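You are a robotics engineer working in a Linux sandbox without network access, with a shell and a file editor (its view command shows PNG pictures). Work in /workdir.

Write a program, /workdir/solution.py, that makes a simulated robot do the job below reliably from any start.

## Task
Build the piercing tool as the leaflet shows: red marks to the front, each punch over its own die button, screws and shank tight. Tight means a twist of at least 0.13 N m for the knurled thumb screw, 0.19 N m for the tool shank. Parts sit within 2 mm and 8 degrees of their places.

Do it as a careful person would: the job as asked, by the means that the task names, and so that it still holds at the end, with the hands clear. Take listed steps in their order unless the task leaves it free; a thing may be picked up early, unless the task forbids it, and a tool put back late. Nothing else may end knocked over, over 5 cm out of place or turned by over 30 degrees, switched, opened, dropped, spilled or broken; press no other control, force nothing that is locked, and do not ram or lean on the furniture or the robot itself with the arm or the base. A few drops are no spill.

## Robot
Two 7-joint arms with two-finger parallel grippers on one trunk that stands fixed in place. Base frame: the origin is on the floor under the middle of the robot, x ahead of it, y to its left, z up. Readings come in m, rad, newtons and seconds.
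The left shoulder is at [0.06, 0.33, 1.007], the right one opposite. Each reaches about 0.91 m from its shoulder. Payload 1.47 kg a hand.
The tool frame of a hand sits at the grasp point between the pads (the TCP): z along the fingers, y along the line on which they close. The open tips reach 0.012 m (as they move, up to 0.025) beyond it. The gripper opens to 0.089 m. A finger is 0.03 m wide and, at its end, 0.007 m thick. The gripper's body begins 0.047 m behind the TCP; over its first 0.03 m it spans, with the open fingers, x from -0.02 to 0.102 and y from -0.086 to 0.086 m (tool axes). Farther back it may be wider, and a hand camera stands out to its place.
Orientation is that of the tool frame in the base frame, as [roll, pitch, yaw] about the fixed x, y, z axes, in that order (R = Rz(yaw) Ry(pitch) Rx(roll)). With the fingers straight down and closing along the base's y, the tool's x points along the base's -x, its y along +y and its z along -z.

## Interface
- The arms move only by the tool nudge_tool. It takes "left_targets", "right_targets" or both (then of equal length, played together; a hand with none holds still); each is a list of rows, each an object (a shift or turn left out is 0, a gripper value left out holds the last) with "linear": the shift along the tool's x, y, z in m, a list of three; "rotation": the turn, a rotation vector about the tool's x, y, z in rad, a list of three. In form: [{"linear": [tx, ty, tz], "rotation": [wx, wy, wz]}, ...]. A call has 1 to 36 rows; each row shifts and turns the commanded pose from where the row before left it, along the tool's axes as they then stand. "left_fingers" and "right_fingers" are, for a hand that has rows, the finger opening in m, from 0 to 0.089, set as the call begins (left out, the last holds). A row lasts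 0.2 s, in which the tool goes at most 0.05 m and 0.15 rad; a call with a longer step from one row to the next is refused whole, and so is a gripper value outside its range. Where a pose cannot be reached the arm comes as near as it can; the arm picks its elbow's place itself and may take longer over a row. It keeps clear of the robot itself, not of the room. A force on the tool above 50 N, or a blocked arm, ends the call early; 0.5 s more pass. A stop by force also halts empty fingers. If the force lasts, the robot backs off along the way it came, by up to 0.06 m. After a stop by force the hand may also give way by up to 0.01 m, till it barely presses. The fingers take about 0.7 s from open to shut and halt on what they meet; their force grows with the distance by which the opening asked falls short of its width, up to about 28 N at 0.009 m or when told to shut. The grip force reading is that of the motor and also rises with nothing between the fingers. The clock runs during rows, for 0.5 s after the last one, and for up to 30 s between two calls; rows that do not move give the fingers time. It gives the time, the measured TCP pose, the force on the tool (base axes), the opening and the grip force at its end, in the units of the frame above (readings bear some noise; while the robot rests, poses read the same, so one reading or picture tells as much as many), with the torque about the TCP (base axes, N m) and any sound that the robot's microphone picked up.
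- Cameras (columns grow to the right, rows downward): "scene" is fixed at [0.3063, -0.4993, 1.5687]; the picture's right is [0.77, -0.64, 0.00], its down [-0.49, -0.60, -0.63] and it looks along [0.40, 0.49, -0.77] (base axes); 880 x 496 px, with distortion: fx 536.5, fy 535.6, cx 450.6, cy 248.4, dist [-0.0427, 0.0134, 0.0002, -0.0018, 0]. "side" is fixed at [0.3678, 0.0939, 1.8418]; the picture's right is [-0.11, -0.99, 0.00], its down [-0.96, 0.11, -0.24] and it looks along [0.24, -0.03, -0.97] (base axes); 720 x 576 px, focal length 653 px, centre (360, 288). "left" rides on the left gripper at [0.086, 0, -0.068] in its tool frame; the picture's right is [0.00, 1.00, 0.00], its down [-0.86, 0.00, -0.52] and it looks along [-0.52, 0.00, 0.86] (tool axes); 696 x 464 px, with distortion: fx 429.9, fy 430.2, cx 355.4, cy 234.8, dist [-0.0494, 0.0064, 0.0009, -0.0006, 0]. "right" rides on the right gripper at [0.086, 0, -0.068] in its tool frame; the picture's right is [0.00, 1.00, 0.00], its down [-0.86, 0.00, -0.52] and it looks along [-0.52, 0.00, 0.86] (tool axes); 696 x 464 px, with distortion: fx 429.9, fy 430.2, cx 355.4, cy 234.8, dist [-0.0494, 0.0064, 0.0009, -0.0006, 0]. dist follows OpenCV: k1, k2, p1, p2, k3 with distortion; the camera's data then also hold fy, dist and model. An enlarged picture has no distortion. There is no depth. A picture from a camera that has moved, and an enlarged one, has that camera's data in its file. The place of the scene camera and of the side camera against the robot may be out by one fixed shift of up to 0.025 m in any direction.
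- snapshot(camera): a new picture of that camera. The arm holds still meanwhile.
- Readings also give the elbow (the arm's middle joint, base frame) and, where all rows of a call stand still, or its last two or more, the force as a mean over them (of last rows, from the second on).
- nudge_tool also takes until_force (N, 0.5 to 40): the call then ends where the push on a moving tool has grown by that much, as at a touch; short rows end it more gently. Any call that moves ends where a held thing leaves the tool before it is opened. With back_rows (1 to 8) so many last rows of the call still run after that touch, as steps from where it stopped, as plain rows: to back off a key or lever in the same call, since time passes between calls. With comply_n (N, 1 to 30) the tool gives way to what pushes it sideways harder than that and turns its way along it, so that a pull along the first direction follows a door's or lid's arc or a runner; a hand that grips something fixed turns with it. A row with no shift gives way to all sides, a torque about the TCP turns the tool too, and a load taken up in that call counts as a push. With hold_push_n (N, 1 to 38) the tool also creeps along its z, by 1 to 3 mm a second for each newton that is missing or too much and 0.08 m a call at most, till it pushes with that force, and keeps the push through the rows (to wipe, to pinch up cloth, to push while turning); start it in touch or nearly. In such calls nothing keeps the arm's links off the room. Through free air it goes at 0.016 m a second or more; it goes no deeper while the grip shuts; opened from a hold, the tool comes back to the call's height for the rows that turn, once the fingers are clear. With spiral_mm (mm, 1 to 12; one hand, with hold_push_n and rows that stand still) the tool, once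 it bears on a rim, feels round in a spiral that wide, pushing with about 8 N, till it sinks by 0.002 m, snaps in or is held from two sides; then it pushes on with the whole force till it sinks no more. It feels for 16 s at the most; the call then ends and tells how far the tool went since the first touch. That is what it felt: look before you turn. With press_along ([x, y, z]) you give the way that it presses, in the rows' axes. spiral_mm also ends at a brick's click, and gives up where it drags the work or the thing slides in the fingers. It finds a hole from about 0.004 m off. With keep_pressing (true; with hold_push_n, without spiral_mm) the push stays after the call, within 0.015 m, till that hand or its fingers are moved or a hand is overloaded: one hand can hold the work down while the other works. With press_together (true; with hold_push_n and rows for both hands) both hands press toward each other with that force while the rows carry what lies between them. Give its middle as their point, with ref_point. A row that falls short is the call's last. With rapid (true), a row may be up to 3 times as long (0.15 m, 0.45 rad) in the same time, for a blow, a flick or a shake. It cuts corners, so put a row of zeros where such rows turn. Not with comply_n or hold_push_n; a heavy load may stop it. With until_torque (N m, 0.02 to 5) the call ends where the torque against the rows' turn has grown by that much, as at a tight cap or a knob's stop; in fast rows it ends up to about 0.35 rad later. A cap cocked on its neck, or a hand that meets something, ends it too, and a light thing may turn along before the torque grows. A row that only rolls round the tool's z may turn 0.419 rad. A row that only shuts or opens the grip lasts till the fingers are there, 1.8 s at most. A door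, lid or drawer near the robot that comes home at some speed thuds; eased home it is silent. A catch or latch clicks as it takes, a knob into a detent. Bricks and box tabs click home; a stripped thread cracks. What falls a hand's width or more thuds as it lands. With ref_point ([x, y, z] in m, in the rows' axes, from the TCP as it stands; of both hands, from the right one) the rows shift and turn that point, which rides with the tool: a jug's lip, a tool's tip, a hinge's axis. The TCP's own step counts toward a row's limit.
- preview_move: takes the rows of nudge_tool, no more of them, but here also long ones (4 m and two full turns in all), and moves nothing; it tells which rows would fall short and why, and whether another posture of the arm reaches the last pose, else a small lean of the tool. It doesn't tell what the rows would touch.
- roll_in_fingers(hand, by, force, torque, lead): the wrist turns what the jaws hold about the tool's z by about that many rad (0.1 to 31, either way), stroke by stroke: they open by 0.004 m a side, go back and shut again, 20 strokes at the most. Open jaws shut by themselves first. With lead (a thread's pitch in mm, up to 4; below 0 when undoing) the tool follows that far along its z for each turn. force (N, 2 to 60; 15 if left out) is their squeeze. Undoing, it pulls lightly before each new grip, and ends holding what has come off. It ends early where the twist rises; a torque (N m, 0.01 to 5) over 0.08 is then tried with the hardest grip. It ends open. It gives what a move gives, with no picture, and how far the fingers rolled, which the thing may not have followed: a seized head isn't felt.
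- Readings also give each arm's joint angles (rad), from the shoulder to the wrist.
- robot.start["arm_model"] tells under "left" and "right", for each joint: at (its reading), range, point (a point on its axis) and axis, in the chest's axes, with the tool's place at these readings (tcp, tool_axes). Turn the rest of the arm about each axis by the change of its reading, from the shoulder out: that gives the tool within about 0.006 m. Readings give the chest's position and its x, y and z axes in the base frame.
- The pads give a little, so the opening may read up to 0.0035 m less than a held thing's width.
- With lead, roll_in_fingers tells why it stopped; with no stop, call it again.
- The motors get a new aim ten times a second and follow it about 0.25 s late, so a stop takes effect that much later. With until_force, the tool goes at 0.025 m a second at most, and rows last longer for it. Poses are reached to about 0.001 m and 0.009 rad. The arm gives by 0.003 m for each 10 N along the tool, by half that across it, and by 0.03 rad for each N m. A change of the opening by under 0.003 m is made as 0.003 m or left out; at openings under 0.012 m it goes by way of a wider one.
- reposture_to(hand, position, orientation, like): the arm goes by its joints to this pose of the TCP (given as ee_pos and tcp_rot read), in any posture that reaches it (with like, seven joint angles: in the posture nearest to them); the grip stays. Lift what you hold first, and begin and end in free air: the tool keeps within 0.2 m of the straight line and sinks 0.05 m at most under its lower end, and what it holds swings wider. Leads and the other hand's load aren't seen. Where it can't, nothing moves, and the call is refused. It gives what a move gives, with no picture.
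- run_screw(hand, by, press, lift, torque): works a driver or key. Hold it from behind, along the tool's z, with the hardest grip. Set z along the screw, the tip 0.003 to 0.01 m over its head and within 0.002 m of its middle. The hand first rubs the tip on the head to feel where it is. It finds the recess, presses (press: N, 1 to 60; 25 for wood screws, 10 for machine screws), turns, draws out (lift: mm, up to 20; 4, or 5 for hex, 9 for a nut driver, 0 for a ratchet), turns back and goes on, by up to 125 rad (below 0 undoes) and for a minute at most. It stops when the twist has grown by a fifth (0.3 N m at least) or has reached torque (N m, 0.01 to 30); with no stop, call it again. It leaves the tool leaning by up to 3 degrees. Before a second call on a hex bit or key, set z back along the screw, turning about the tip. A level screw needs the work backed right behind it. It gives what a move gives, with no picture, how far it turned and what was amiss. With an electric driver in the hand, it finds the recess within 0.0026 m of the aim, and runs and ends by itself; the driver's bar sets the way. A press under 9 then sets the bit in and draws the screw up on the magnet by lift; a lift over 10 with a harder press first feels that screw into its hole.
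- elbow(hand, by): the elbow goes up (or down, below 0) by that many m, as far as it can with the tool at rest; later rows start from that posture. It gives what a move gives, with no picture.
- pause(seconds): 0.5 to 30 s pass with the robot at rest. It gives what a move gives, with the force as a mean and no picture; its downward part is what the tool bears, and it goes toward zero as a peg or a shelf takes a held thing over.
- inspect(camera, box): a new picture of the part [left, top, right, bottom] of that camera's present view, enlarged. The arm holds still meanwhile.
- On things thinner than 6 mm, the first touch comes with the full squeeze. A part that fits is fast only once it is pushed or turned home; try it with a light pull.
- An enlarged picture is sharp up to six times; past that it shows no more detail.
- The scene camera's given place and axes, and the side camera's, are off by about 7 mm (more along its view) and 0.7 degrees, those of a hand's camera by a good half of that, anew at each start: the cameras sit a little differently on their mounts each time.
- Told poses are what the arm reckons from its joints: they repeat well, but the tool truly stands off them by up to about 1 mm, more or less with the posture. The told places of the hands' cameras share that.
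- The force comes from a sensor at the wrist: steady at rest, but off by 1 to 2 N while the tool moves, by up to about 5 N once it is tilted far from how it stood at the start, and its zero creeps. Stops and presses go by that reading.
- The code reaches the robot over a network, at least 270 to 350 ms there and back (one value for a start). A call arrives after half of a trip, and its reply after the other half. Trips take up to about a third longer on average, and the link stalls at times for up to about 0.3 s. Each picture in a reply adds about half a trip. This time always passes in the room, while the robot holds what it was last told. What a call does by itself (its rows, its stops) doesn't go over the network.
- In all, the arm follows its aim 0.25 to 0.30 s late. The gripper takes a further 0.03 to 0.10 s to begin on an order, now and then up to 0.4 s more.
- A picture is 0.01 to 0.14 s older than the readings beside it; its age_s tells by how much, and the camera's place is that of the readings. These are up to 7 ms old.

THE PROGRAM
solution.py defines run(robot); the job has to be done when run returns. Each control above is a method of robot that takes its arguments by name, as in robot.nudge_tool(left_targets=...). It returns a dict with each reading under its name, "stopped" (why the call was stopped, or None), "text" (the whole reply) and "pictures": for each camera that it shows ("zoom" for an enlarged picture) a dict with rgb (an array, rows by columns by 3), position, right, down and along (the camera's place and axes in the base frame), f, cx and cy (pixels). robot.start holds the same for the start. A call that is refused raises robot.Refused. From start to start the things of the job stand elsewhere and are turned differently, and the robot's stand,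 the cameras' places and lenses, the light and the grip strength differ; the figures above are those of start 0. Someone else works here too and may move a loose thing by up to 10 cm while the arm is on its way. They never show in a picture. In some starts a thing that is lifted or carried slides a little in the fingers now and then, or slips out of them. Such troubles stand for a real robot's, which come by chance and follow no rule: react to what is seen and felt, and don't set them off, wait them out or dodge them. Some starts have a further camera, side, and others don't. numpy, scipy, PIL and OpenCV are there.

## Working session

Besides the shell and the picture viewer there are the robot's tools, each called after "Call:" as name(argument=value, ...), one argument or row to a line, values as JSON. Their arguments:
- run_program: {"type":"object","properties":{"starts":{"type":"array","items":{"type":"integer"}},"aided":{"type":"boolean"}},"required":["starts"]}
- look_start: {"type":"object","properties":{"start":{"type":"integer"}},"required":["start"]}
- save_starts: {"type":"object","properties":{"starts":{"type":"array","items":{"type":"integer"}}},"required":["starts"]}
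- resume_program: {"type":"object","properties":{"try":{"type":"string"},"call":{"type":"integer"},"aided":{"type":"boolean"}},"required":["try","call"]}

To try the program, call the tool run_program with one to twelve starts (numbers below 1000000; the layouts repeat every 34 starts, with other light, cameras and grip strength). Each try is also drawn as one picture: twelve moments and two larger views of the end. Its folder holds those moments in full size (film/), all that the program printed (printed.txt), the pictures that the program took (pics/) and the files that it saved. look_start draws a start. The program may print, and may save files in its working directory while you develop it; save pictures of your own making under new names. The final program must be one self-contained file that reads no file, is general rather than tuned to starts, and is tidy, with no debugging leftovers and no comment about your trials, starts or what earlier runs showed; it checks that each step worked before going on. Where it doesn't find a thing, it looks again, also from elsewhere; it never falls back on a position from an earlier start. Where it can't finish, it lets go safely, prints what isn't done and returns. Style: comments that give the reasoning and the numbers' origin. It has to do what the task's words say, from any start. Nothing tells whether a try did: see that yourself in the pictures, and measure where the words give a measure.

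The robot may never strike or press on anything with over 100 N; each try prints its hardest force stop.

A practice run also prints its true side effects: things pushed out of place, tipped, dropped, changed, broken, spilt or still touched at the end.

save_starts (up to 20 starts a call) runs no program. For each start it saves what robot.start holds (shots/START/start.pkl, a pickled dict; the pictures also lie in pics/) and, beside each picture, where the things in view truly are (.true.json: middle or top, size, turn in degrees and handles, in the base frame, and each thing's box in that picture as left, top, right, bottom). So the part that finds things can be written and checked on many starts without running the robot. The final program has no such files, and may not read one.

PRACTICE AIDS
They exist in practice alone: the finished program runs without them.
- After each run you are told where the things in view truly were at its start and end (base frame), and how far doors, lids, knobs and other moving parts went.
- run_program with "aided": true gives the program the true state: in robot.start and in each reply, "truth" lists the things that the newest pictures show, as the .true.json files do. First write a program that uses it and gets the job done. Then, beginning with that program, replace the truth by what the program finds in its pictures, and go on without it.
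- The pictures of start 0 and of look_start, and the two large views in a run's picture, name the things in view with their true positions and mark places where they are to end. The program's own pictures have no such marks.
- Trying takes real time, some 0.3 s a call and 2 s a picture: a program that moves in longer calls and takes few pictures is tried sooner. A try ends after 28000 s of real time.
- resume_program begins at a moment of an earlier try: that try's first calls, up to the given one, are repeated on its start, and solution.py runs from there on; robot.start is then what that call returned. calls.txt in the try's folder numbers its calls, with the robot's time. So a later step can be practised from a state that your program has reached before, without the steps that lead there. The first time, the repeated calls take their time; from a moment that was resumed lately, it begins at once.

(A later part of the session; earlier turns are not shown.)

```bash
cd /workdir; cat src/f_scene.py src/g_plans.py
```

```text
# ---------------------------------------------------------------- the scene

class Scene:
    """What is known of the table and of the things on it."""

    def __init__(self):
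        self.parts = leaflet_steps()
        fixtures = [Thing(*named) for named in (('base', BASE), ('tray', TRAY), ('rack', RACK),
                                                ('stand', STAND), ('leaflet', LEAFLET))]
        self.things = {thing.name: thing for thing in fixtures + self.parts}
        self.base = self.things['base']
        # Till the base has told the table's height, the usual one of a bench serves.
        self.table = 0.74

    def solids(self, *without):
        return [solid for thing in self.things.values() if thing not in without for solid in thing.solids]

    def relief(self, *without):
        return Relief(self.solids(*without), self.table)

    def skyline(self, *without):
        """The relief to travel over, as if the tallest loose thing could be anywhere."""
        # That is a spring on the tray; before the survey, reckon with the pillars' height.
        known = self.things['tray'].frame is not None
        floor = TRAY_HEIGHT + 56 if known else BASE_HEIGHT + PILLAR_HEIGHT
        return Relief(self.solids(*without), self.table + floor * MM)

    def seat_of(self, part):
        """Where a part belongs, going by the thing that it is lined up with."""
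        guide = self.things[part.guide]
        return guide.frame @ (part.seat if guide is self.base else inverse(guide.seat) @ part.seat)

    def candidates(self, views, plans, shape, doubt, hidden_by=(), count=3, guesses=()):
        """Poses of a shape that the pictures bear out, the best first, each with its likeness."""
        yaws = np.arange(-180, 0 if shape.mark is None else 180, 4) * DEG
        guesses = [*guesses] + [frame for plan in plans for frame in plan.matches(shape, yaws, count)]
        frames = [fit(views, shape, frame, SEARCH, doubt, hidden_by).frame for frame in guesses]
        return sorted(((likeness(views, shape, frame, hidden_by), frame) for frame in frames),
                      key=lambda match: -match[0])

    def find_base(self, views):
        for lift in (0, -0.03, 0.03):
            plan = Plan(views, self.table + BASE_HEIGHT * MM + lift)
            score, frame = self.candidates(views, [plan], BASE, LEVEL)[0]
            if score > 0.5:
                self.base.frame = frame
                return True
        return False

    def find_plates(self, views, plates):
        """Give each plate the place that suits it best, and no place to two of them."""
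        # Their tops are about 13 mm above the table, or 27 mm on the rails.
        plans = [Plan(views, self.table + height * MM) for height in (13, 27)]
        matches = [(score, frame, plate) for plate in plates for score, frame in
                   self.candidates(views, plans, plate.shape, (0.01,) * 3 + (0.3, 0.15, 0.1))]
        for plate in plates:
            plate.frame = None
        for score, frame, plate in sorted(matches, key=lambda match: -match[0]):
            taken = any(apart(frame, part.frame)[0] < 30 * MM for part in self.parts if part.frame is not None)
            if plate.frame is None and score > 0.35 and not taken:
                plate.frame = frame

    def find_tray(self, views):
        """Find the tray, and with it the small parts that still wait on it."""
        tray = self.things['tray']
        plan = Plan(views, self.table + TRAY_HEIGHT * MM)
        score, frame = self.candidates(views, [plan], TRAY, (0.01, 0.01, 0.001, 1e-4, 1e-4, 0.1))[0]
        if score < 0.5:
            return

        def springs_show(way):
            tops = carry(way, np.array([np.add(place, (10, 0, 54)) * MM for name, place in TRAY_PLACES.items()
                                        if 'spring' in name]))
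            return sum((hues(view.colours(tops))[:, WARM] * view.sees(tops)).sum() for view in views)
        # Its outline is the same both ways round; the yellow springs tell the rear.
        tray.frame = max((frame, frame @ at_mm(yaw=np.pi)), key=springs_show)
        for name, place in TRAY_PLACES.items():
            if not self.things[name].seated:
                self.things[name].frame = tray.frame @ at_mm(*place)

    def find_fixtures(self, views):
        """Find the things that the hands only have to keep clear of."""
        plates = [solid for part in self.parts for solid in part.solids]
        plan, on_table = Plan(views, self.table + 4 * MM), (0.01, 0.01, 0.001, 1e-4, 1e-4, 0.1)
        # Plates may hide most of the rack; the packing plate waits on its front end.
        packing = self.things['packing plate'].frame
        guesses = [] if packing is None else [on_floor(packing, self.table) @ at_mm(y=128)]
        self.things['rack'].frame = self.candidates(views, [plan], RACK, on_table, plates, 8, guesses)[0][1]
        backing = self.things['backing plate'].frame
        if backing is not None:
            under = on_floor(backing, self.table)
            self.things['stand'].frame = fit(views, STAND, under, SEARCH, np.divide(on_table, 3), plates).frame
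        feet = plan.matches(LEAFLET, np.arange(-130, -50, 1.5) * DEG)
        self.things['leaflet'].frame = next((foot for foot in feet if foot[0, 3] > self.base.frame[0, 3]), None)


# ---------------------------------------------------------------- planning
# On each side, the fingers come down past a part with this much room, and let go by that much.
ROOM, RELEASE = 4 * MM, 2.5 * MM
# The cost of a hand that clears its surroundings sideways by no more than so many mm.
TIGHTNESS = {7: 0, 4: 0.5, 2: 2, 1: 6}
# A part is set down on the way if that saves more than this.
DETOUR = 6

# tool: the hand's pose in the part's frame. drop: how far above goal the hand has to stop.
Carry = namedtuple('Carry', 'cost arm tool width goal drop')
Push = namedtuple('Push', 'cost arm tool gap way')
Stroke = namedtuple('Stroke', 'cost arm tool width angle')


def cheapest(plans):
    return min((plan for plan in plans if np.isfinite(plan.cost)), key=lambda plan: plan.cost, default=None)


def strain(arm, tools, rise=0.1):
    """The cost of tool poses for an arm's last joint, and for its reach there and that much higher."""
    spare = np.minimum(arm.spare_reach(tools), arm.spare_reach(shifted(tools, EZ * rise)))
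    twist = np.abs(arm.twist(tools))
    cost = (np.maximum(35 * MM - spare, 0) / (14 * MM)) ** 2 + (twist / (100 * DEG)) ** 4
    return np.where((spare > 4 * MM) & (twist < 150 * DEG), cost, np.inf)


def crowding(relief, tools, points, allowed=0.0):
    """The cost of tool poses for want of room, and how far they must stay above their places."""
    costs, rises = np.full(len(tools), np.inf), np.zeros(len(tools))
    left = np.arange(len(tools))
    for clearance, tightness in TIGHTNESS.items():
        rise = np.maximum(relief.rise(tools[left], points, clearance) + 0.9 * MM, 0)
        cost = np.where(rise <= allowed, tightness + rise / (6 * MM), np.inf)
        better = cost < costs[left]
        costs[left[better]], rises[left[better]] = cost[better], rise[better]
        left = left[costs[left] > tightness]
    return costs, rises


class Planner:
    """Ways to move one part, with all else as it stands."""

    def __init__(self, arms, scene, part):
        self.arms, self.scene, self.part, self.relief = arms, scene, part, scene.relief(part)

    def holding(self, frame, room=ROOM, drop=0.0, rise=None):
        """For the part at that pose: the cost of each arm and grip, and how far it must stay above."""
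        grips = self.part.grips
        tools, suited = frame @ grips.tools, np.isfinite(grips.costs)
        costs, rises = np.full((2,) + suited.shape, np.inf), np.zeros(suited.shape)
        # Unless told otherwise, it has to be lifted over the pillars.
        rise = rise or self.scene.base.frame[2, 3] + (PILLAR_HEIGHT + 15) * MM - frame[2, 3]
        costs[:, suited] = [strain(arm, tools[suited], rise) for arm in self.arms]
        for width in np.unique(grips.widths):
            chosen = np.isfinite(costs).any(0) & (grips.widths == width)
            crowded, rises[chosen] = crowding(self.relief, tools[chosen], hand_points(width, width + 2 * room), drop)
            costs[:, chosen] += crowded
        return costs, rises

    def carry(self, taking, goal, putting, rises):
        """The best single grip, given the costs at both ends."""
        grips, plans = self.part.grips, []
        # Turning a part that fits several ways round is stepping through the azimuths.
        for step in range(0, len(AZIMUTHS), len(AZIMUTHS) // self.part.turns):
            total = grips.costs + taking + np.roll(putting, -step, 1) + 0.2 * (step > 0)
            arm, row, column = np.unravel_index(total.argmin(), total.shape)
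            plans.append(Carry(total.min(), self.arms[arm], grips.tools[row, column], grips.widths[column],
                               goal @ at_mm(yaw=AZIMUTHS[step]), rises[(row + step) % len(AZIMUTHS), column]))
        return min(plans, key=lambda plan: plan.cost)

    def next_move(self):
        """The plan for the part's next move, and whether that one ends in its seat."""
        seat = self.scene.seat_of(self.part)
        taking, seating = self.holding(self.part.frame)[0], self.holding(seat, RELEASE, self.part.drop)
        direct = self.carry(taking, seat, *seating)
        # No detour can do better than the cheapest grips at both ends.
        least = (self.part.grips.costs + seating[0]).min() + taking.min()
        if np.isfinite(direct.cost) and direct.cost < min(least, seating[0].min() + 3) + DETOUR:
            return direct, True
        plans = [direct]
        if np.isfinite(taking).any():
            for place in self.resting_places():
                resting = self.holding(place)
                first = self.carry(taking, place, *resting)
                plans.append(first._replace(cost=first.cost + DETOUR + self.carry(resting[0], seat, *seating).cost))
        best = cheapest(plans)
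        if best is None or taking.min() > DETOUR:
            best = cheapest(plans + self.pushes())
        if best is None:
            raise Trouble('no hand can get at it')
        return best, best is direct

    def resting_places(self):
        """Free, level places near the robot, on the table or on rails: a few for each way of turning the part."""
        scene, shape = self.scene, self.part.shape
        supports = [scene.things['rack'], scene.things['stand']]
        support = Relief([solid for thing in supports for solid in thing.solids], scene.table)
        others = scene.relief(self.part, *supports)
        points = shape.solids[0].surface(5 * MM)
        points = points[points[:, 2] < 0.5 * MM]
        # The table's front edge is 0.225 m before the base's middle, and a fence closes it on the left.
        front, left = scene.base.frame[0, 3] - 0.215, 0.52
        spots = np.array(list(product(np.arange(front, front + 0.2, 0.01), np.arange(-0.4, left, 0.01), [0])))
        for yaw in np.arange(0, 360 / self.part.turns, 15) * DEG:
            places = pose(spots, turn(yaw * EZ))
            corners = spots[:, None] + carry(at_mm(yaw=yaw), shape.hull)
            places = places[(corners[..., 0].min(1) > front) & (corners[..., 1].max(1) < left)]
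            places = places[others.rise(places, points, 12) < scene.table + MM]
            # It lies firmly if each of its outer quarters is borne at the same height.
            places[:, 2, 3] = support.rise(places, points, 4)
            for signs in product((-1, 1), repeat=2):
                quarter = (points[:, :2] * signs > 0.3 * points[:, :2].max(0)).all(1)
                places = places[support.rise(places, points[quarter], 0) > -MM]
            for _ in range(3):
                if len(places):
                    far = np.min([np.linalg.norm(places[:, :3, 3] - arm.shoulder, axis=1) for arm in self.arms], 0)
                    place = places[(far + 0.15 * np.abs(places[:, 1, 3] - self.part.frame[1, 3])).argmin()]
                    places = places[np.linalg.norm(places[:, :3, 3] - place[:3, 3], axis=1) > 0.06]
                    yield place

    def pushes(self):
        """Ways to slide a plate with the tips of both fingers against one of its sides."""
        part, plans = self.part, []
        body, around = part.shape.solids[0], self.scene.relief()
        points = body.surface(5 * MM)
        sunk = max(self.relief.rise(part.frame, points, 0), 0)
        for heading in np.arange(4) * 90 * DEG:
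            ahead, sideways = turn(heading * EZ)[:, :2].T
            gap = min(2 * np.abs(sideways) @ body.half - 24 * MM, 80 * MM)
            fingers, tools = np.vstack([solid.surface(2 * MM) for solid in finger_solids(gap)[:6]]), []
            for azimuth, lean, height in product((heading, heading + np.pi), range(0, 55, 10), (2, 6)):
                axes = leaning(azimuth, lean * DEG)
                tips = fingers @ axes.T
                rise = min(height * MM, 2 * body.half[2] - 4 * MM) - tips[:, 2].min()
                lead = (tips[tips[:, 2] + rise < 2 * body.half[2] + 2 * MM] @ ahead).max()
                tools.append(pose(EZ * rise - ahead * (np.abs(ahead) @ body.half + lead + 4 * MM), axes))
            tools, hand = np.array(tools), hand_points(gap)
            costs = np.array([strain(arm, part.frame @ tools) for arm in self.arms])
            costs += crowding(around, part.frame @ tools, hand)[0] + np.arange(len(tools)) % 2
            # Two tips steer it through any bend that is wider than the plate is long.
            for bend, slant in product(np.array([-1, -0.4, 0, 0.4, 1]) / (np.abs(sideways) @ body.half), (-0.3, 0, 0.3)):
                way, worst = [part.frame], costs
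                while len(way) < 16 and np.isfinite(worst).any():
                    forward = unit(way[-1][:3, :3] @ (ahead + slant * sideways) * [1, 1, 0]) * 10 * MM
                    way = way + [shifted(turned_about(way[-1], way[-1][:3, 3], EZ * bend * 10 * MM), forward)]
                    if self.relief.rise(way[-1], points, 2) > sunk + 2 * MM:
                        break
                    hands = way[-1] @ tools
                    worst = np.maximum(worst, np.array([strain(arm, hands) for arm in self.arms])
                                       + crowding(self.relief, hands, hand)[0])
                    arm, tool = np.unravel_index(worst.argmin(), worst.shape)
                    if len(way) % 2 and np.isfinite(worst.min()):
                        # If it cannot be taken from there either, it has at least come nearer.
                        far = min(np.linalg.norm(way[-1][:3, 3] - arm.shoulder) for arm in self.arms)
                        onward = min((part.grips.costs + self.holding(way[-1])[0]).min(), 100 * far)
                        plans.append(Push(worst.min() + 0.2 * len(way) + 2 * DETOUR + 2 * onward,
                                          self.arms[arm], tools[tool], gap, way))
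        return plans

    def stroke(self):
        """The best way to turn a threaded part clockwise where it stands."""
        grips, steps = self.part.grips, np.arange(len(AZIMUTHS) // 2 + 1)
        costs = 0.3 * grips.costs + self.holding(self.part.frame, rise=30 * MM)[0]
        # A stroke is as good as the worst of its poses, and short ones cost time.
        total = np.maximum.accumulate([np.roll(costs, step, 1) for step in steps])[1:]
        total += 12 / AZIMUTHS[steps[1:], None, None, None]
        step, arm, row, column = np.unravel_index(total.argmin(), total.shape)
        if np.isinf(total.min()):
            raise Trouble('no hand has room to turn it')
        return Stroke(total.min(), self.arms[arm], grips.tools[row, column], grips.widths[column], AZIMUTHS[step + 1])
```

```bash
cd /workdir; cat src/h_job.py; cat dev/h.py dev/e5.py dev/build.sh dev/state.sh
```

```text
# ---------------------------------------------------------------- the job

def centred(in_hand):
    """A part's pose in the hand once the pads have closed: between them, and upright to their line."""
    up = in_hand[:3, 2]
    return shifted(turned_about(in_hand, in_hand[:3, 3], np.cross(up, unit(up * [1, 0, 1]))), -EY * in_hand[1, 3])


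class Job:
    def __init__(self, robot):
        self.robot, self.scene = robot, Scene()
        self.arms = self.left, self.right = Arm(robot, 'left'), Arm(robot, 'right')
        self.held = self.in_hand = None

    # ---- getting about

    def hand_and_load(self, *gaps):
        points = hand_points(*gaps)
        if self.held:
            points = np.vstack([points] + [s.moved(self.in_hand).surface(8 * MM) for s in self.held.shape.solids])
        return points

    def travel(self, arm, goal, fingers=None):
        """Take a hand, and what it holds, over everything to a safe height above goal."""
        other = self.right if arm is self.left else self.left
        parking = goal is arm.park
        if not other.parked and not parking:
            self.travel(other, other.park)
        points, skyline = self.hand_and_load(arm.gap, fingers or arm.gap), self.scene.skyline(self.held)
        goal = shifted(goal, EZ * max(0, skyline.rise(goal, points, 12) + 12 * MM))
        path = arm.route(goal, skyline, points)
        if path is None:
            # Sort the arm's posture out where there is room to swing, and set out from there.
            note('no route', arm.joints, fs(goal))
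            arm.follow(arm.path_over(arm.park, skyline, points))
            arm.straighten(arm.park)
            path = arm.route(goal, skyline, points)
            if path is None:
                raise Trouble(f'the {arm.name} hand has no way to get there')
        arm.parked = False
        # A small error in the aim's turn grows with the way, so a second move may be needed.
        if not arm.follow(path, fingers=fingers) and apart(arm.tool, goal)[0] > (20 if parking else 2) * MM:
            arm.move(goal)
        if arm.stopped or apart(arm.tool, goal)[0] > (20 if parking else 4) * MM:
            raise Trouble(f'the {arm.name} hand did not get where it should ({arm.stopped})')
        arm.parked = parking

    def view_from(self, arm, target, distance, swing=0, lean=31):
        """Point an empty hand's camera at target, leaning more if the reach asks for it."""
        for lean in range(lean, 80, 3):
            goal = arm.viewpoint(target, distance, swing * DEG, lean * DEG)
            if arm.spare_reach(goal) > 20 * MM:
                break
        self.travel(arm, goal, OPEN)

    # ---- taking stock

    def look_over(self, arm, spots):
        views = []
        for x, y in spots:
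            target = np.array([x, y * arm.side, self.scene.table])
            self.view_from(arm, target, 0.38, -arm.bearing(target) / DEG, 38 if x > 0.75 else 31)
            views.append(arm.look())
        return views

    def survey(self):
        scene = self.scene
        for arm in (self.right, self.left):
            arm.straighten(arm.park)
            arm.parked = True
        views = []
        for arm, spots in ((self.left, [(0.64, 0.38), (0.82, 0.38), (0.84, 0.10), (0.63, 0.10)]),
                           (self.right, [(0.64, 0.24), (0.82, 0.20), (0.72, 0.02)])):
            wide = self.look_over(arm, spots)
            if scene.base.frame is None and not scene.find_base(wide):
                raise Trouble('the base was not found')
            close = []
            for x, y, swing, lean in ((60, 0, 35, 31), (0, 25, 0, 55), (-60, 0, -30, 31), (0, -35, 0, 12)):
                target = carry(scene.base.frame, np.array([x * arm.side, y, 0]) * MM)
                self.view_from(arm, target, 0.27, swing * arm.side, lean)
                close.append(arm.look())
            arm.trim(wide + close)
            scene.base.frame = calibrate(close + wide[-1:], scene.base.frame)
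            views += wide
        scene.table = scene.base.frame[2, 3] - BASE_HEIGHT * MM
        scene.find_plates(views, [part for part in scene.parts if part.name not in TRAY_PLACES])
        scene.find_tray(views)
        scene.find_fixtures(views)

    # ---- taking a part

    def rise_over(self, part, tool, gap):
        """How far a hand must rise from that pose to be well clear of the part."""
        top = carry(part.frame, part.shape.hull)[:, 2].max()
        return max(top - carry(tool, hand_points(gap))[:, 2].min(), 0) + 12 * MM

    def sight(self, part, arm, slack):
        """Measure a part that should be about where it was last seen, to within slack."""
        scene = self.scene
        view = arm.look(carry(part.frame, part.shape.hull), 12 * MM)
        doubt = (3 * MM, 3 * MM, 0.7 * MM, 0.3 * DEG, 0.3 * DEG, 2 * DEG) if part.name in TRAY_PLACES else (
            (3 * MM,) * 3 + (2 * DEG,) * 3)
        found = fit([view], part.shape, part.frame, SEARCH[2:] + (0.2,), doubt, scene.solids(part))
        score = likeness([view], part.shape, found.frame, scene.solids(part))
        note('seen', ds(part.frame, found.frame), round(found.support, 2), round(score, 2), view=view, shape=part.shape, frame=found.frame, hidden=scene.solids(part))
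        shift, part.frame = apart(part.frame, found.frame)[0], found.frame
        if score < 0.2 or shift > slack:
            raise Trouble('it is not where it was')

    def reach_for(self, part, arm, tool, gap):
        """Bring the open hand to that pose in the part's frame, with two looks on the way down."""
        self.travel(arm, part.frame @ tool, OPEN)
        self.sight(part, arm, 8 * MM)
        # The pads keep their distance from a tilted part if they come down in their own plane.
        goal = part.frame @ tool
        up = EZ - goal[2, 1] * goal[:3, 1]
        rise = up / up[2] * self.rise_over(part, goal, gap)
        arm.move(shifted(goal, rise), 0.6, fingers=gap)
        self.sight(part, arm, 5 * MM)
        goal = part.frame @ tool
        if arm.follow([shifted(goal, 0.8 * rise)] + arm.path(shifted(goal, 0.8 * rise), goal) + [goal], until_force=8):
            if apart(arm.tool, goal)[0] > 3 * MM:
                raise Trouble('something is in the way of the fingers')
        note('down', ds(goal, arm.tool), arm.force, arm.stopped)

    def take(self, part, plan):
        arm = plan.arm
        self.reach_for(part, arm, plan.tool, plan.width + 2 * ROOM)
        in_hand = centred(inverse(arm.tool) @ part.frame)
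        arm.set_fingers(0)
        note('shut', arm.force, arm.gap)
        if abs(arm.gap - plan.width) > 2.5 * MM:
            raise Trouble('the fingers did not close on it as they should')
        arm.load, self.held, self.in_hand, self.as_taken = arm.gap, part, in_hand, in_hand
        if arm.lift(25 * MM, until_force=25):
            raise Trouble('it is caught on something')

    def let_go(self, arm, frame):
        """Open the fingers a little, leaving the part at frame, and draw the hand up."""
        part, width = self.held, arm.load
        arm.load, self.held, part.frame = None, None, frame
        # Openings under 12 mm would go by way of a wider one.
        arm.set_fingers(max(width + 2 * RELEASE, 13 * MM))
        up = EZ - arm.tool[2, 1] * arm.tool[:3, 1]
        arm.move(shifted(arm.aim, up * self.rise_over(part, arm.tool, width)), until_force=10)

    def measure_held(self, arm, view):
        part, scene = self.held, self.scene
        doubt = spread_in(self.as_taken, (1 * MM, 0.5 * MM, 1 * MM, 0.3 * DEG, 2 * DEG, 0.5 * DEG))
        part.frame = view.tool @ self.as_taken
        found = fit([view], part.shape, part.frame, SEARCH[4:] + (0.2,), doubt, scene.solids(part))
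        note('held', ds(part.frame, found.frame), round(found.support, 2), round(likeness([view], part.shape, found.frame), 2), view=view, shape=part.shape, frame=found.frame, hidden=scene.solids(part))
        part.frame, self.in_hand = found.frame, inverse(view.tool) @ found.frame

    # ---- moving it to a better place

    def set_down(self, part, plan):
        arm = plan.arm
        self.travel(arm, plan.goal @ inverse(self.in_hand))
        self.measure_held(arm, arm.look(carry(arm.tool @ self.in_hand, part.shape.hull), 15 * MM))
        goal = plan.goal @ inverse(self.in_hand)
        arm.move(shifted(goal, EZ * 25 * MM), 0.6)
        arm.follow([shifted(goal, EZ * height * MM) for height in (20, 15, 10, 6, *range(4, -6, -1))], until_force=10)
        rest = arm.tool @ self.in_hand
        note('set down', ds(plan.goal, rest), arm.force, arm.stopped and arm.stopped[:20])
        if rest[2, 3] > plan.goal[2, 3] + 6 * MM:
            raise Trouble('something is in the way of setting it down')
        self.let_go(arm, shifted(rest, EZ * (plan.goal[2, 3] - rest[2, 3])))

    def push(self, part, plan):
        arm = plan.arm
        self.reach_for(part, arm, plan.tool, plan.gap)
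        start = inverse(plan.way[0]) @ part.frame @ plan.tool
        path = [step for one, other in zip(plan.way, plan.way[1:]) for step in arm.path(one @ start, other @ start)]
        arm.follow(path + path[-1:], until_force=25)
        note('pushed', arm.force, arm.stopped)
        part.frame = arm.tool @ inverse(plan.tool)
        # Back off before rising, so that the tips do not lift its edge.
        arm.move(shifted(arm.aim, 0.5 * (plan.way[-2] @ start - plan.way[-1] @ start)[:3, 3]), until_force=10)
        arm.lift(self.rise_over(part, arm.tool, plan.gap), until_force=10)

    # ---- putting it in

    def line_up(self, part, arm, goal):
        """Measure the held part and its guide in one picture; returns where goal then is."""
        scene = self.scene
        guide = scene.things[part.guide]
        mouth = carry(shifted(goal, EZ * part.entry), part.shape.hull * [1, 1, 0])
        view = arm.look(np.vstack([carry(arm.tool @ self.in_hand, part.shape.hull), mouth]), 22 * MM)
        self.measure_held(arm, view)
        doubt = (1.5 * MM, 1.5 * MM, 0.7 * MM, 1e-4, 1e-4, 0.3 * DEG)
        found = fit([view], guide.shape, guide.frame, SEARCH[3:] + (0.2,), doubt, scene.solids(guide))
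        note('guide', ds(guide.frame, found.frame), round(found.support, 2), np.sqrt(np.diag(found.spread))[:3] * 1e3, view=view, shape=guide.shape, frame=found.frame, hidden=scene.solids(guide))
        return found.frame @ inverse(guide.frame) @ goal

    def insert(self, part, plan):
        arm, relief = plan.arm, self.scene.relief(part)

        def height():
            return (arm.tool @ self.in_hand)[2, 3] - seat[2, 3]

        def hover(offset=0):
            tool = shifted(seat, EZ * (part.entry + 3 * MM) + offset) @ inverse(self.in_hand)
            arm.settle(tool, carry(self.in_hand, part.leading), 0.3 * MM,
                       lambda aside: relief.rise(aside, self.hand_and_load(arm.gap), 2) < 0)
        self.travel(arm, shifted(plan.goal, EZ * part.entry) @ inverse(self.in_hand))
        seat = self.line_up(part, arm, plan.goal)
        arm.move(shifted(seat, EZ * (part.entry + 10 * MM)) @ inverse(self.in_hand), 0.6)
        # The chamfers catch within about 1 mm. If two measured tries fail, try in a ring round the spot.
        for attempt in range(8):
            if attempt < 2:
                hover()
                seat = self.line_up(part, arm, plan.goal)
                miss = carry(arm.tool @ self.in_hand, part.leading) - carry(seat, part.leading)
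                note('miss', ds(seat, arm.tool @ self.in_hand), 'bias', arm.bias[:3] * 1e3)
                if np.hypot(*miss[:, :2].T).max() > 0.45 * MM:
                    hover()
            else:
                hover(turn(attempt * 60 * DEG * EZ) @ EX * 1.4 * MM)
            # Slowly where it may meet something: at the mouth and at the bottom.
            end = plan.drop if plan.drop > 0.5 * MM else -2 * MM
            heights = [height()]
            while heights[-1] > end:
                slow = heights[-1] > part.entry - 3 * MM or heights[-1] < end + 6 * MM
                heights.append(max(end, heights[-1] - (1.3 if slow else 4) * MM))
            arm.follow([shifted(arm.aim, EZ * (h - heights[0])) for h in heights[1:] + [end]], until_force=12)
            note('  down to', ds(seat, arm.tool @ self.in_hand), arm.force, arm.stopped and arm.stopped[:20])
            if height() < max(end + 2 * MM, part.entry - 8 * MM):
                break
            arm.lift(part.entry + 3 * MM - height())
        else:
            raise Trouble('it does not go in')
        if part.name == 'tool shank':
            centre = (arm.tool @ self.in_hand)[:3, 3]
            arm.follow([turned_about(arm.aim, centre, -EZ * a * DEG) for a in range(5, 25, 5)], until_torque=0.3)
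            note('first turn', ds(seat, arm.tool @ self.in_hand), arm.force, arm.torque, arm.stopped)
        self.let_go(arm, self.scene.seat_of(part))
        view = arm.look(carry(part.frame, part.shape.hull), 15 * MM)
        found = fit([view], part.shape, part.frame, SEARCH[3:] + (0.2,), (0.7 * MM, 0.7 * MM, 3 * MM, 0.3 * DEG, 0.3 * DEG, 1 * DEG), self.scene.solids(part))
        note('placed', ds(part.frame, found.frame), round(found.support, 2), round(likeness([view], part.shape, found.frame, self.scene.solids(part)), 2), view=view, shape=part.shape, frame=found.frame, hidden=self.scene.solids(part))
        part.seated = True

    def tighten(self, part):
        stroke = Planner(self.arms, self.scene, part).stroke()
        arm, gap = stroke.arm, stroke.width + 2 * ROOM
        note('stroke', stroke.cost, arm.name, stroke.angle / DEG, np.arcsin(stroke.tool[2, 0]) / DEG, stroke.tool[:3, 3] * 1e3)
        self.reach_for(part, arm, stroke.tool, gap)
        grip, centre = part.frame @ stroke.tool, part.frame[:3, 3]
        sweep = [turned_about(grip, centre, -EZ * stroke.angle * share) for share in eased(stroke.angle / 0.145)]

        def twist():
            return (arm.torque + np.cross(arm.tool[:3, 3] - centre, arm.force))[2]

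        def look():
            view = arm.look(carry(part.frame, part.shape.hull))
            found = fit([view], part.shape, part.frame, SEARCH[3:] + (0.2,), (0.5 * MM, 0.5 * MM, 3 * MM, 0.1 * DEG, 0.1 * DEG, 1e-4), self.scene.solids(part))
            note('screw', ds(self.scene.seat_of(part), found.frame), round(found.support, 2), view=view, shape=part.shape, frame=found.frame, hidden=self.scene.solids(part))
            part.frame[2, 3] = found.frame[2, 3]
        for count in range(40):
            arm.set_fingers(0)
            t0, f0, g0 = twist(), arm.force, arm.gap
            arm.follow(sweep, until_torque=0.3)
            t1, f1, stop = twist(), arm.force, arm.stopped
            done = -wrap(yaw_of(arm.tool @ inverse(grip)) + 2.8) + 2.8
            arm.set_fingers(gap)
            note('stroke %d gap %.1f turned %.0f twist %.3f %.3f %.3f' % (count, g0 * 1e3, done / DEG, t0, t1, twist()), f0, f1, arm.force, stop and stop[:100])
            if t1 - twist() > 1.5 * part.twist:
                break
            arm.follow([turned_about(grip, centre, -EZ * done * (1 - share)) for share in eased(done / 0.145)] + [grip])
            if count % 3 == 0:
                look()
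        arm.lift(self.rise_over(part, arm.tool, gap))
        look()

    def fit_part(self, part):
        for _ in range(6):
            plan, seating = Planner(self.arms, self.scene, part).next_move()
            note(part.name, seating, desc(plan, part))
            if isinstance(plan, Push):
                self.push(part, plan)
                continue
            self.take(part, plan)
            if seating:
                self.insert(part, plan)
                break
            self.set_down(part, plan)
        if part.twist:
            self.tighten(part)


# ---- development harness
import pickle,time,base64,zlib,traceback
np.set_printoptions(precision=2,suppress=True,linewidth=200)
def fs(f): return 'None' if f is None else '%s yaw %.2f tilt %.2f'%(np.round(f[:3,3]*1e3,1),yaw_of(f)/DEG,tilt_of(f)/DEG)
def ds(a,b):
    d=difference(a,b); return '%s %s'%(np.round(d[:3]*1e3,2),np.round(d[3:]/DEG,2))
def desc(c,part):
    if c is None: return 'none'
    g=c.tool; take=part.frame@g; push=isinstance(c,Push); goal=c.way[-1] if push else c.goal; put=goal@g; w=c.gap if push else c.width
    return '%s %.1f %s az%.0f l%.0f at %s w%.0f d%.1f spare %.0f %.0f tw %.0f %.0f to %s y%.0f'%('PUSH' if push else '',c.cost,c.arm.name[0],np.arctan2(g[0,1],-g[1,1])/DEG,np.arcsin(g[2,0])/DEG,np.round((g@[0,0,tip_reach(w),1])[:3]*1e3).astype(int),w*1e3,0 if push else c.drop*1e3,c.arm.spare_reach(take)*1e3,c.arm.spare_reach(put)*1e3,c.arm.twist(take)/DEG,c.arm.twist(put)/DEG,np.round(goal[:3,3]*1e3).astype(int),wrap(yaw_of(goal)/DEG+90,360))
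class Proxy:
    def __init__(s,robot,n=0): s.r=robot; s.n=n; s.start=robot.start; s.Refused=robot.Refused; s.last=robot.start; s.truth={}
    def __getattr__(s,k):
        f=getattr(s.r,k)
        def call(**kw):
            s.n+=1; r=f(**kw); s.last=r
            h=kw.get('hand') or ('left' if 'left_targets' in kw else 'right' if 'right_targets' in kw else None)
            if h:
                t=' | '.join(l for l in r['text'].split('\n') if not l.startswith(('left_','right_','time','chest','truth')) and 'joints allow' not in l)[:260]
                print(s.n,r['time'],k[:5],h[0],len(kw.get(h+'_targets',[])),{a:b for a,b in kw.items() if not a.endswith('targets') and a not in('position','orientation','like','hand')},np.round(np.array(r[h+'_ee_pos'])*1e3,1),np.array(r[h+'_joint angles']),'F',np.array(r[h+'_wrist_force']),'T',np.array(r[h+'_ft_torque']),'gap',r[h+'_finger_gap'],t,file=TRACE,flush=True)
            for t in r.get('truth') or []: s.truth[t['name']]=t
            return r
        return call
DEV={}; TRACE=open('trace.txt','w')
LOG=open('log.txt','w')
def note(*a,view=None,shape=None,frame=None,hidden=()):
    r=DEV['r']; print(r.n,*a,file=LOG,flush=True)
    if view is not None:
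        im=view.rgb[...,::-1].astype(np.uint8).copy()
        if shape is not None:
            pts,ac,f,w,_=measure_edges(view,shape,frame,0.3*MM,list(hidden)+view.fingers)
            for p,ww in zip(view.project(pts),w):
                cv2.circle(im,(int(p[0]*16),int(p[1]*16)),16,(0,int(255*min(1,ww*2)),int(255*max(0,1-ww*2))),-1,cv2.LINE_AA,4)
        cv2.putText(im,'%d %s'%(r.n,a[0]),(4,18),0,0.6,(0,255,255),2)
        cv2.imwrite('n%04d_%s.jpg'%(r.n,a[0].split()[0]),im)
def snapshot_state(job):
    st={'things':{n:{k:v for k,v in vars(t).items() if k not in ('shape','grips','name','seat','guide','entry','drop','turns','twist','leading')} for n,t in job.scene.things.items()},
        'scene':{k:v for k,v in vars(job.scene).items() if k not in('things','parts','base')},
        'arms':[{k:v for k,v in vars(a).items() if k not in('robot','wide_view')} for a in job.arms],
        'pics':[{'f':a.wide_view.focal[0],'fy':a.wide_view.focal[1],'cx':a.wide_view.centre[0]+.5,'cy':a.wide_view.centre[1]+.5,'dist':a.wide_view.lens} for a in job.arms],
        'job':{k:v for k,v in vars(job).items() if k not in('robot','scene','arms','left','right','held')},
        'held':job.held and job.held.name,'n':job.robot.n}
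    pickle.dump(st,open('state_%04d.pkl'%job.robot.n,'wb'))
def make_job(robot):
    if 'STATE' not in globals():
        DEV['r']=Proxy(robot); return Job(DEV['r'])
    st=pickle.loads(zlib.decompress(base64.b64decode(STATE))); r=DEV['r']=Proxy(robot,st['n'])
    job=Job.__new__(Job); job.robot=r; job.scene=Scene(); vars(job.scene).update(st['scene']); vars(job).update(st['job'])
    for n,d in st['things'].items(): vars(job.scene.things[n]).update(d)
    job.arms=[]
    for d,p in zip(st['arms'],st['pics']):
        a=Arm.__new__(Arm); a.bias=np.zeros(6); a.load=None; vars(a).update(d); a.robot=r; p['rgb']=np.zeros((a.size[1],a.size[0],3)); a.wide_view=View(p,a.tool,a.mount,a.gap); job.arms.append(a)
    job.left,job.right=job.arms; job.held=job.scene.things.get(st['held']); return job
_look=Arm.look
VIEWS=[]
def look(self,*a,**k):
    v=_look(self,*a,**k)
    VIEWS.append(dict(n=self.robot.n,arm=self.name,tool=v.tool,mount=self.mount.copy(),told=self.told_mount,gap=v.gap,focal=v.focal,centre=v.centre,lens=v.lens,
        things={n:t.frame for n,t in DEV['job'].scene.things.items()} if 'job' in DEV else None))
    return v
Arm.look=look
def guarded(body):
    def run(robot):
        job=DEV['job']=make_job(robot)
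        try: body(job)
        except Exception: note(traceback.format_exc()); print(traceback.format_exc()[-600:])
        pickle.dump(VIEWS,open('views.pkl','wb'))
    return run
@guarded
def run(job):
    if job.scene.base.frame is None:
        job.survey()
        for th in job.scene.things.values():
            if th.name not in TRAY_PLACES: note(th.name,fs(th.frame))
        for a in job.arms: note(a.name,ds(a.told_mount,a.mount))
    for part in job.scene.parts:
        if part.seated: continue
        snapshot_state(job); job.fit_part(part)
    snapshot_state(job)
#!/bin/bash
# usage: build.sh [extra files]; concatenates the sources into solution.py
cd /workdir; cat src/[a-z]_*.py "$@" > solution.py; python3 -m py_compile solution.py && rm -rf __pycache__; date
#!/bin/bash
# usage: state.sh RUN N  -> dev/st.py
cd /workdir; python3 -c "
import sys,zlib,base64
print('STATE=',base64.b64encode(zlib.compress(open('$1/state_%04d.pkl'%$2,'rb').read())))" > dev/st.py
```

View /workdir/runs/025_start2/film.png

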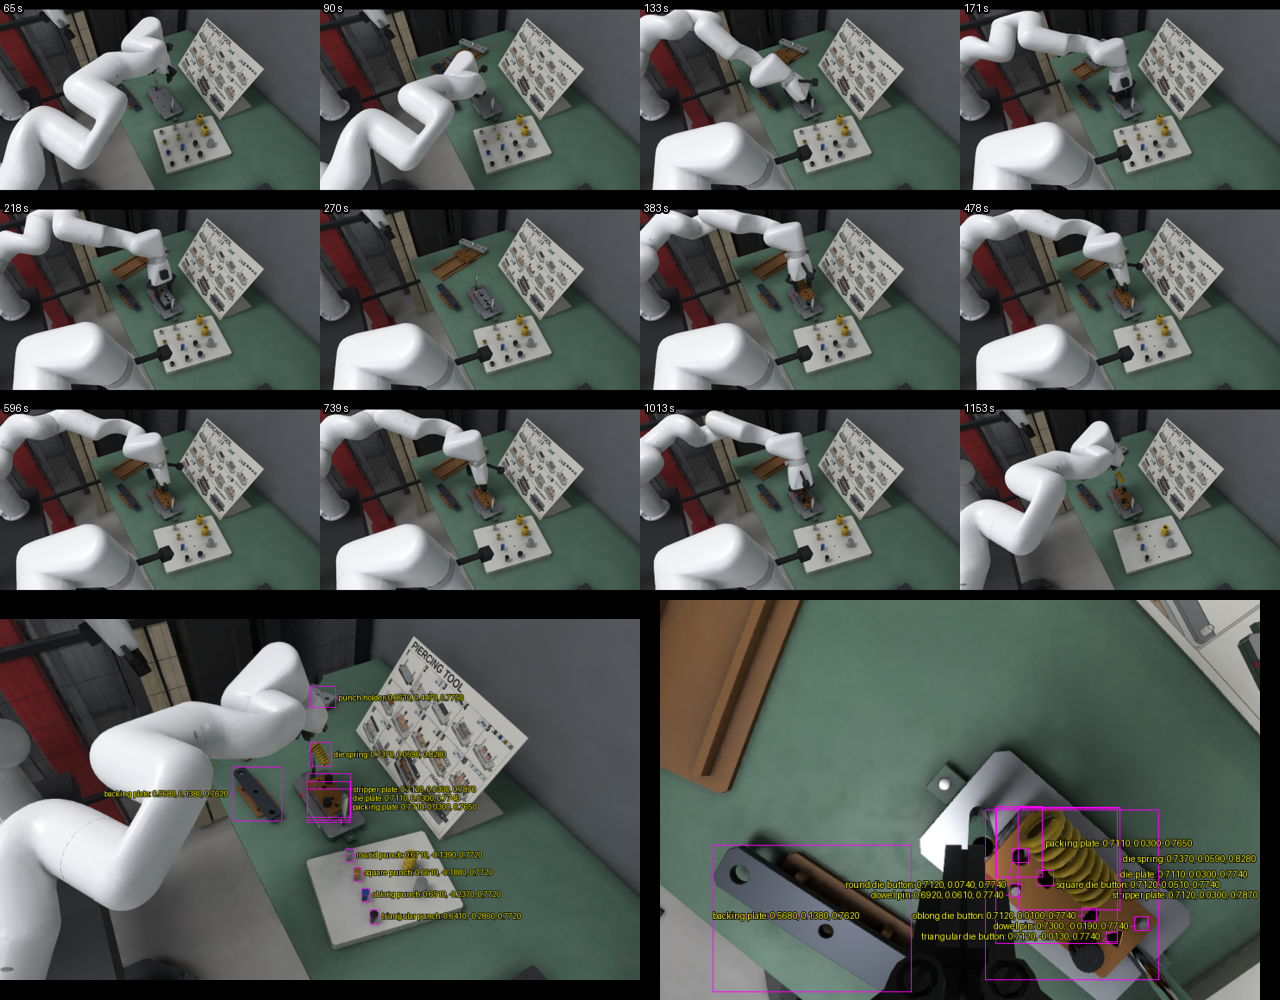

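```bash
cd /workdir; tail -9 runs/025_start2/trace.txt | cut -c1-520; echo; tail -12 runs/025_start2/log.txt | cut -c1-250; echo; grep -i -E "sound|crack|thud|click|heard" runs/025_start2/trace.txt | cut -c1-60,250-520 | head; cat runs/025_start2/printed.txt | tail -5
```

```text
540 1128.8 nudge l 2 {} [694.6   8.9 848.5] [-0.13  1.13  0.89  1.07 -0.3   1.07 -1.29] F [-1.5 -0.9  0.7] T [ 0.12 -0.23  0.12] gap 0.0285 
542 1134.4 nudge l 19 {} [ 421.5  379.4 1041.2] [-0.91 -0.74  0.57  2.42  0.52  1.17 -0.58] F [-0.6 -0.8 -0.7] T [ 0.1  -0.11  0.04] gap 0.0285 
543 1138.6 nudge r 16 {'right_fingers': 0.089} [ 774.8 -167.   859.8] [ 0.24  0.75 -0.04  1.42  0.28  0.56 -0.49] F [ 1.3 -0.9 -0.6] T [0.14 0.15 0.1 ] gap 0.0885 
545 1140.6 nudge r 2 {'right_fingers': 0.034} [ 775.  -167.   858.5] [ 0.24  0.75 -0.04  1.43  0.28  0.56 -0.49] F [ 1.  -0.8 -0.7] T [0.13 0.1  0.09] gap 0.0335 
547 1143.6 nudge r 3 {'until_force': 8} [ 774.  -167.1  823.2] [ 0.23  0.81 -0.02  1.44  0.29  0.49 -0.51] F [ 0.6 -0.7 -0.6] T [0.12 0.06 0.08] gap 0.0335 
548 1145.2 nudge r 1 {'right_fingers': 0.0} [ 774.  -167.2  823.3] [ 0.23  0.81 -0.02  1.44  0.29  0.49 -0.51] F [ 0.6 -0.7 -0.2] T [0.12 0.07 0.08] gap 0.0261 
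549 1147.3 nudge r 2 {'until_force': 25} [ 773.8 -167.3  848.6] [ 0.23  0.76 -0.03  1.44  0.28  0.53 -0.5 ] F [ 0.9 -1.2 -1.3] T [0.18 0.1  0.11] gap 0.0257 
550 1151.8 nudge r 17 {} [705.6  96.3 933.8] [ 0.62  0.83 -0.08  1.08  0.13  0.8  -0.19] F [ 2.9 -5.9  1.2] T [-0.21 -0.03  0.04] gap 0.025 
551 1153.1 nudge r 2 {} [703.6 100.8 934.5] [ 0.62  0.83 -0.07  1.07  0.13  0.8  -0.18] F [ 3.3 -4.3  1.2] T [0.44 0.38 0.29] gap 0.0218 

    self.travel(arm, shifted(plan.goal, EZ * part.entry) @ inverse(self.in_hand))
    ~~~~~~~~~~~^^^^^^^^^^^^^^^^^^^^^^^^^^^^^^^^^^^^^^^^^^^^^^^^^^^^^^^^^^^^^^^^^^
  File "solution.py", line 1339, in travel
    arm.move(goal)
    ~~~~~~~~^^^^^^
  File "solution.py", line 882, in move
    return self.follow(self.path(self.aim, goal, pace) + [goal], **options)
           ~~~~~~~~~~~^^^^^^^^^^^^^^^^^^^^^^^^^^^^^^^^^^^^^^^^^^^^^^^^^^^^^
  File "solution.py", line 875, in follow
    raise Trouble('it slipped out of the fingers')
<run_path>.Trouble: it slipped out of the fingers


           ~~~~~~~~~~~^^^^^^^^^^^^^^^^^^^^^^^^^^^^^^^^^^^^^^^^^^^^^^^^^^^^^
  File "solution.py", line 875, in follow
    raise Trouble('it slipped out of the fingers')
<run_path>.Trouble: it slipped out of the fingers
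```

```bash
cd /workdir; grep -h -i "left the tool" runs/*/trace.txt | cut -c1-420 | head -20; ls runs
```

```text
40 98.6 nudge r 11 {} [685.7  57.6 817.5] [ 0.39  0.94  0.27  1.18 -0.31  0.81  0.19] F [-0.2  0.  -0.3] gap 0.0 stopped in row 11 (right hand): the held thing left the tool; the commanded pose is now the measured one
345 690.3 nudge l 12 {'until_torque': 0.3} [726.9  63.9 833.4] [ 0.09  0.95  0.48  1.14 -0.43  0.97  0.  ] F [-0.6 -0.2  0.5] T [-0.01 -0.09  0.02] gap 0.0 stopped in row 4 (left hand): the held thing left the tool; the commanded pose is now the measured one
354 704.1 nudge l 12 {'until_torque': 0.3} [725.9  61.1 833.5] [ 0.12  0.94  0.44  1.15 -0.4   0.96  0.04] F [-1.2 -0.2  0.5] T [ 0.05 -0.18  0.03] gap 0.0 stopped in row 4 (left hand): the held thing left the tool; the commanded pose is now the measured one
367 723.8 nudge l 12 {'until_torque': 0.3} [726.7  63.5 833.4] [ 0.12  0.93  0.42  1.16 -0.37  0.95  0.  ] F [-1.  -0.3  0.5] T [-0.05 -0.16  0.02] gap 0.0 stopped in row 4 (left hand): the held thing left the tool; the commanded pose is now the measured one
371 731.1 nudge l 12 {'until_torque': 0.3} [726.3  62.2 833.5] [ 0.13  0.93  0.41  1.14 -0.36  0.96 -0.  ] F [-0.5 -0.3  0.1] T [ 0.06 -0.09  0.02] gap 0.0 stopped in row 4 (left hand): the held thing left the tool; the commanded pose is now the measured one
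376 738.6 nudge l 12 {'until_torque': 0.3} [726.2  62.3 833.4] [ 0.13  0.93  0.4   1.15 -0.35  0.95 -0.02] F [-1.1 -0.2  0.9] T [ 0.07 -0.16  0.02] gap 0.0 stopped in row 4 (left hand): the held thing left the tool; the commanded pose is now the measured one
380 746.0 nudge l 12 {'until_torque': 0.3} [726.2  62.5 833.3] [ 0.14  0.92  0.38  1.15 -0.34  0.95 -0.01] F [-0.6 -0.5  0.7] T [ 0.03 -0.11  0.02] gap 0.0 stopped in row 4 (left hand): the held thing left the tool; the commanded pose is now the measured one
384 752.6 nudge l 12 {'until_torque': 0.3} [725.3  61.4 833.5] [ 0.16  0.92  0.36  1.16 -0.33  0.95  0.03] F [-0.3  0.1  0.6] T [ 0.03 -0.13  0.02] gap 0.0 stopped in row 4 (left hand): the held thing left the tool; the commanded pose is now the measured one
393 766.1 nudge l 12 {'until_torque': 0.3} [727.   63.4 833.6] [ 0.17  0.92  0.34  1.15 -0.31  0.95  0.04] F [-0.9 -0.2  1.1] T [ 0.04 -0.15  0.02] gap 0.0 stopped in row 4 (left hand): the held thing left the tool; the commanded pose is now the measured one
402 779.2 nudge l 12 {'until_torque': 0.3} [726.2  63.4 833.4] [ 0.18  0.92  0.32  1.15 -0.3   0.95  0.04] F [-0.6 -0.3  1. ] T [ 0.06 -0.13  0.02] gap 0.0 stopped in row 4 (left hand): the held thing left the tool; the commanded pose is now the measured one
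410 791.8 nudge l 12 {'until_torque': 0.3} [725.4  60.6 833.3] [ 0.21  0.91  0.29  1.15 -0.28  0.95  0.12] F [-1.  -0.3  1.2] T [ 0.06 -0.06  0.03] gap 0.0 stopped in row 3 (left hand): the held thing left the tool; the commanded pose is now the measured one
002_start0
003_start0
004_start2
005_start0
006_start0
007_start0
008_start0
009_start0
010_start2
011_start2
012_start2
013_start2
014_start2
015_start2
016_start2
017_start2
018_start2
019_start2
020_start2
021_start2
022_start2
023_start2
024_start2
025_start2
```

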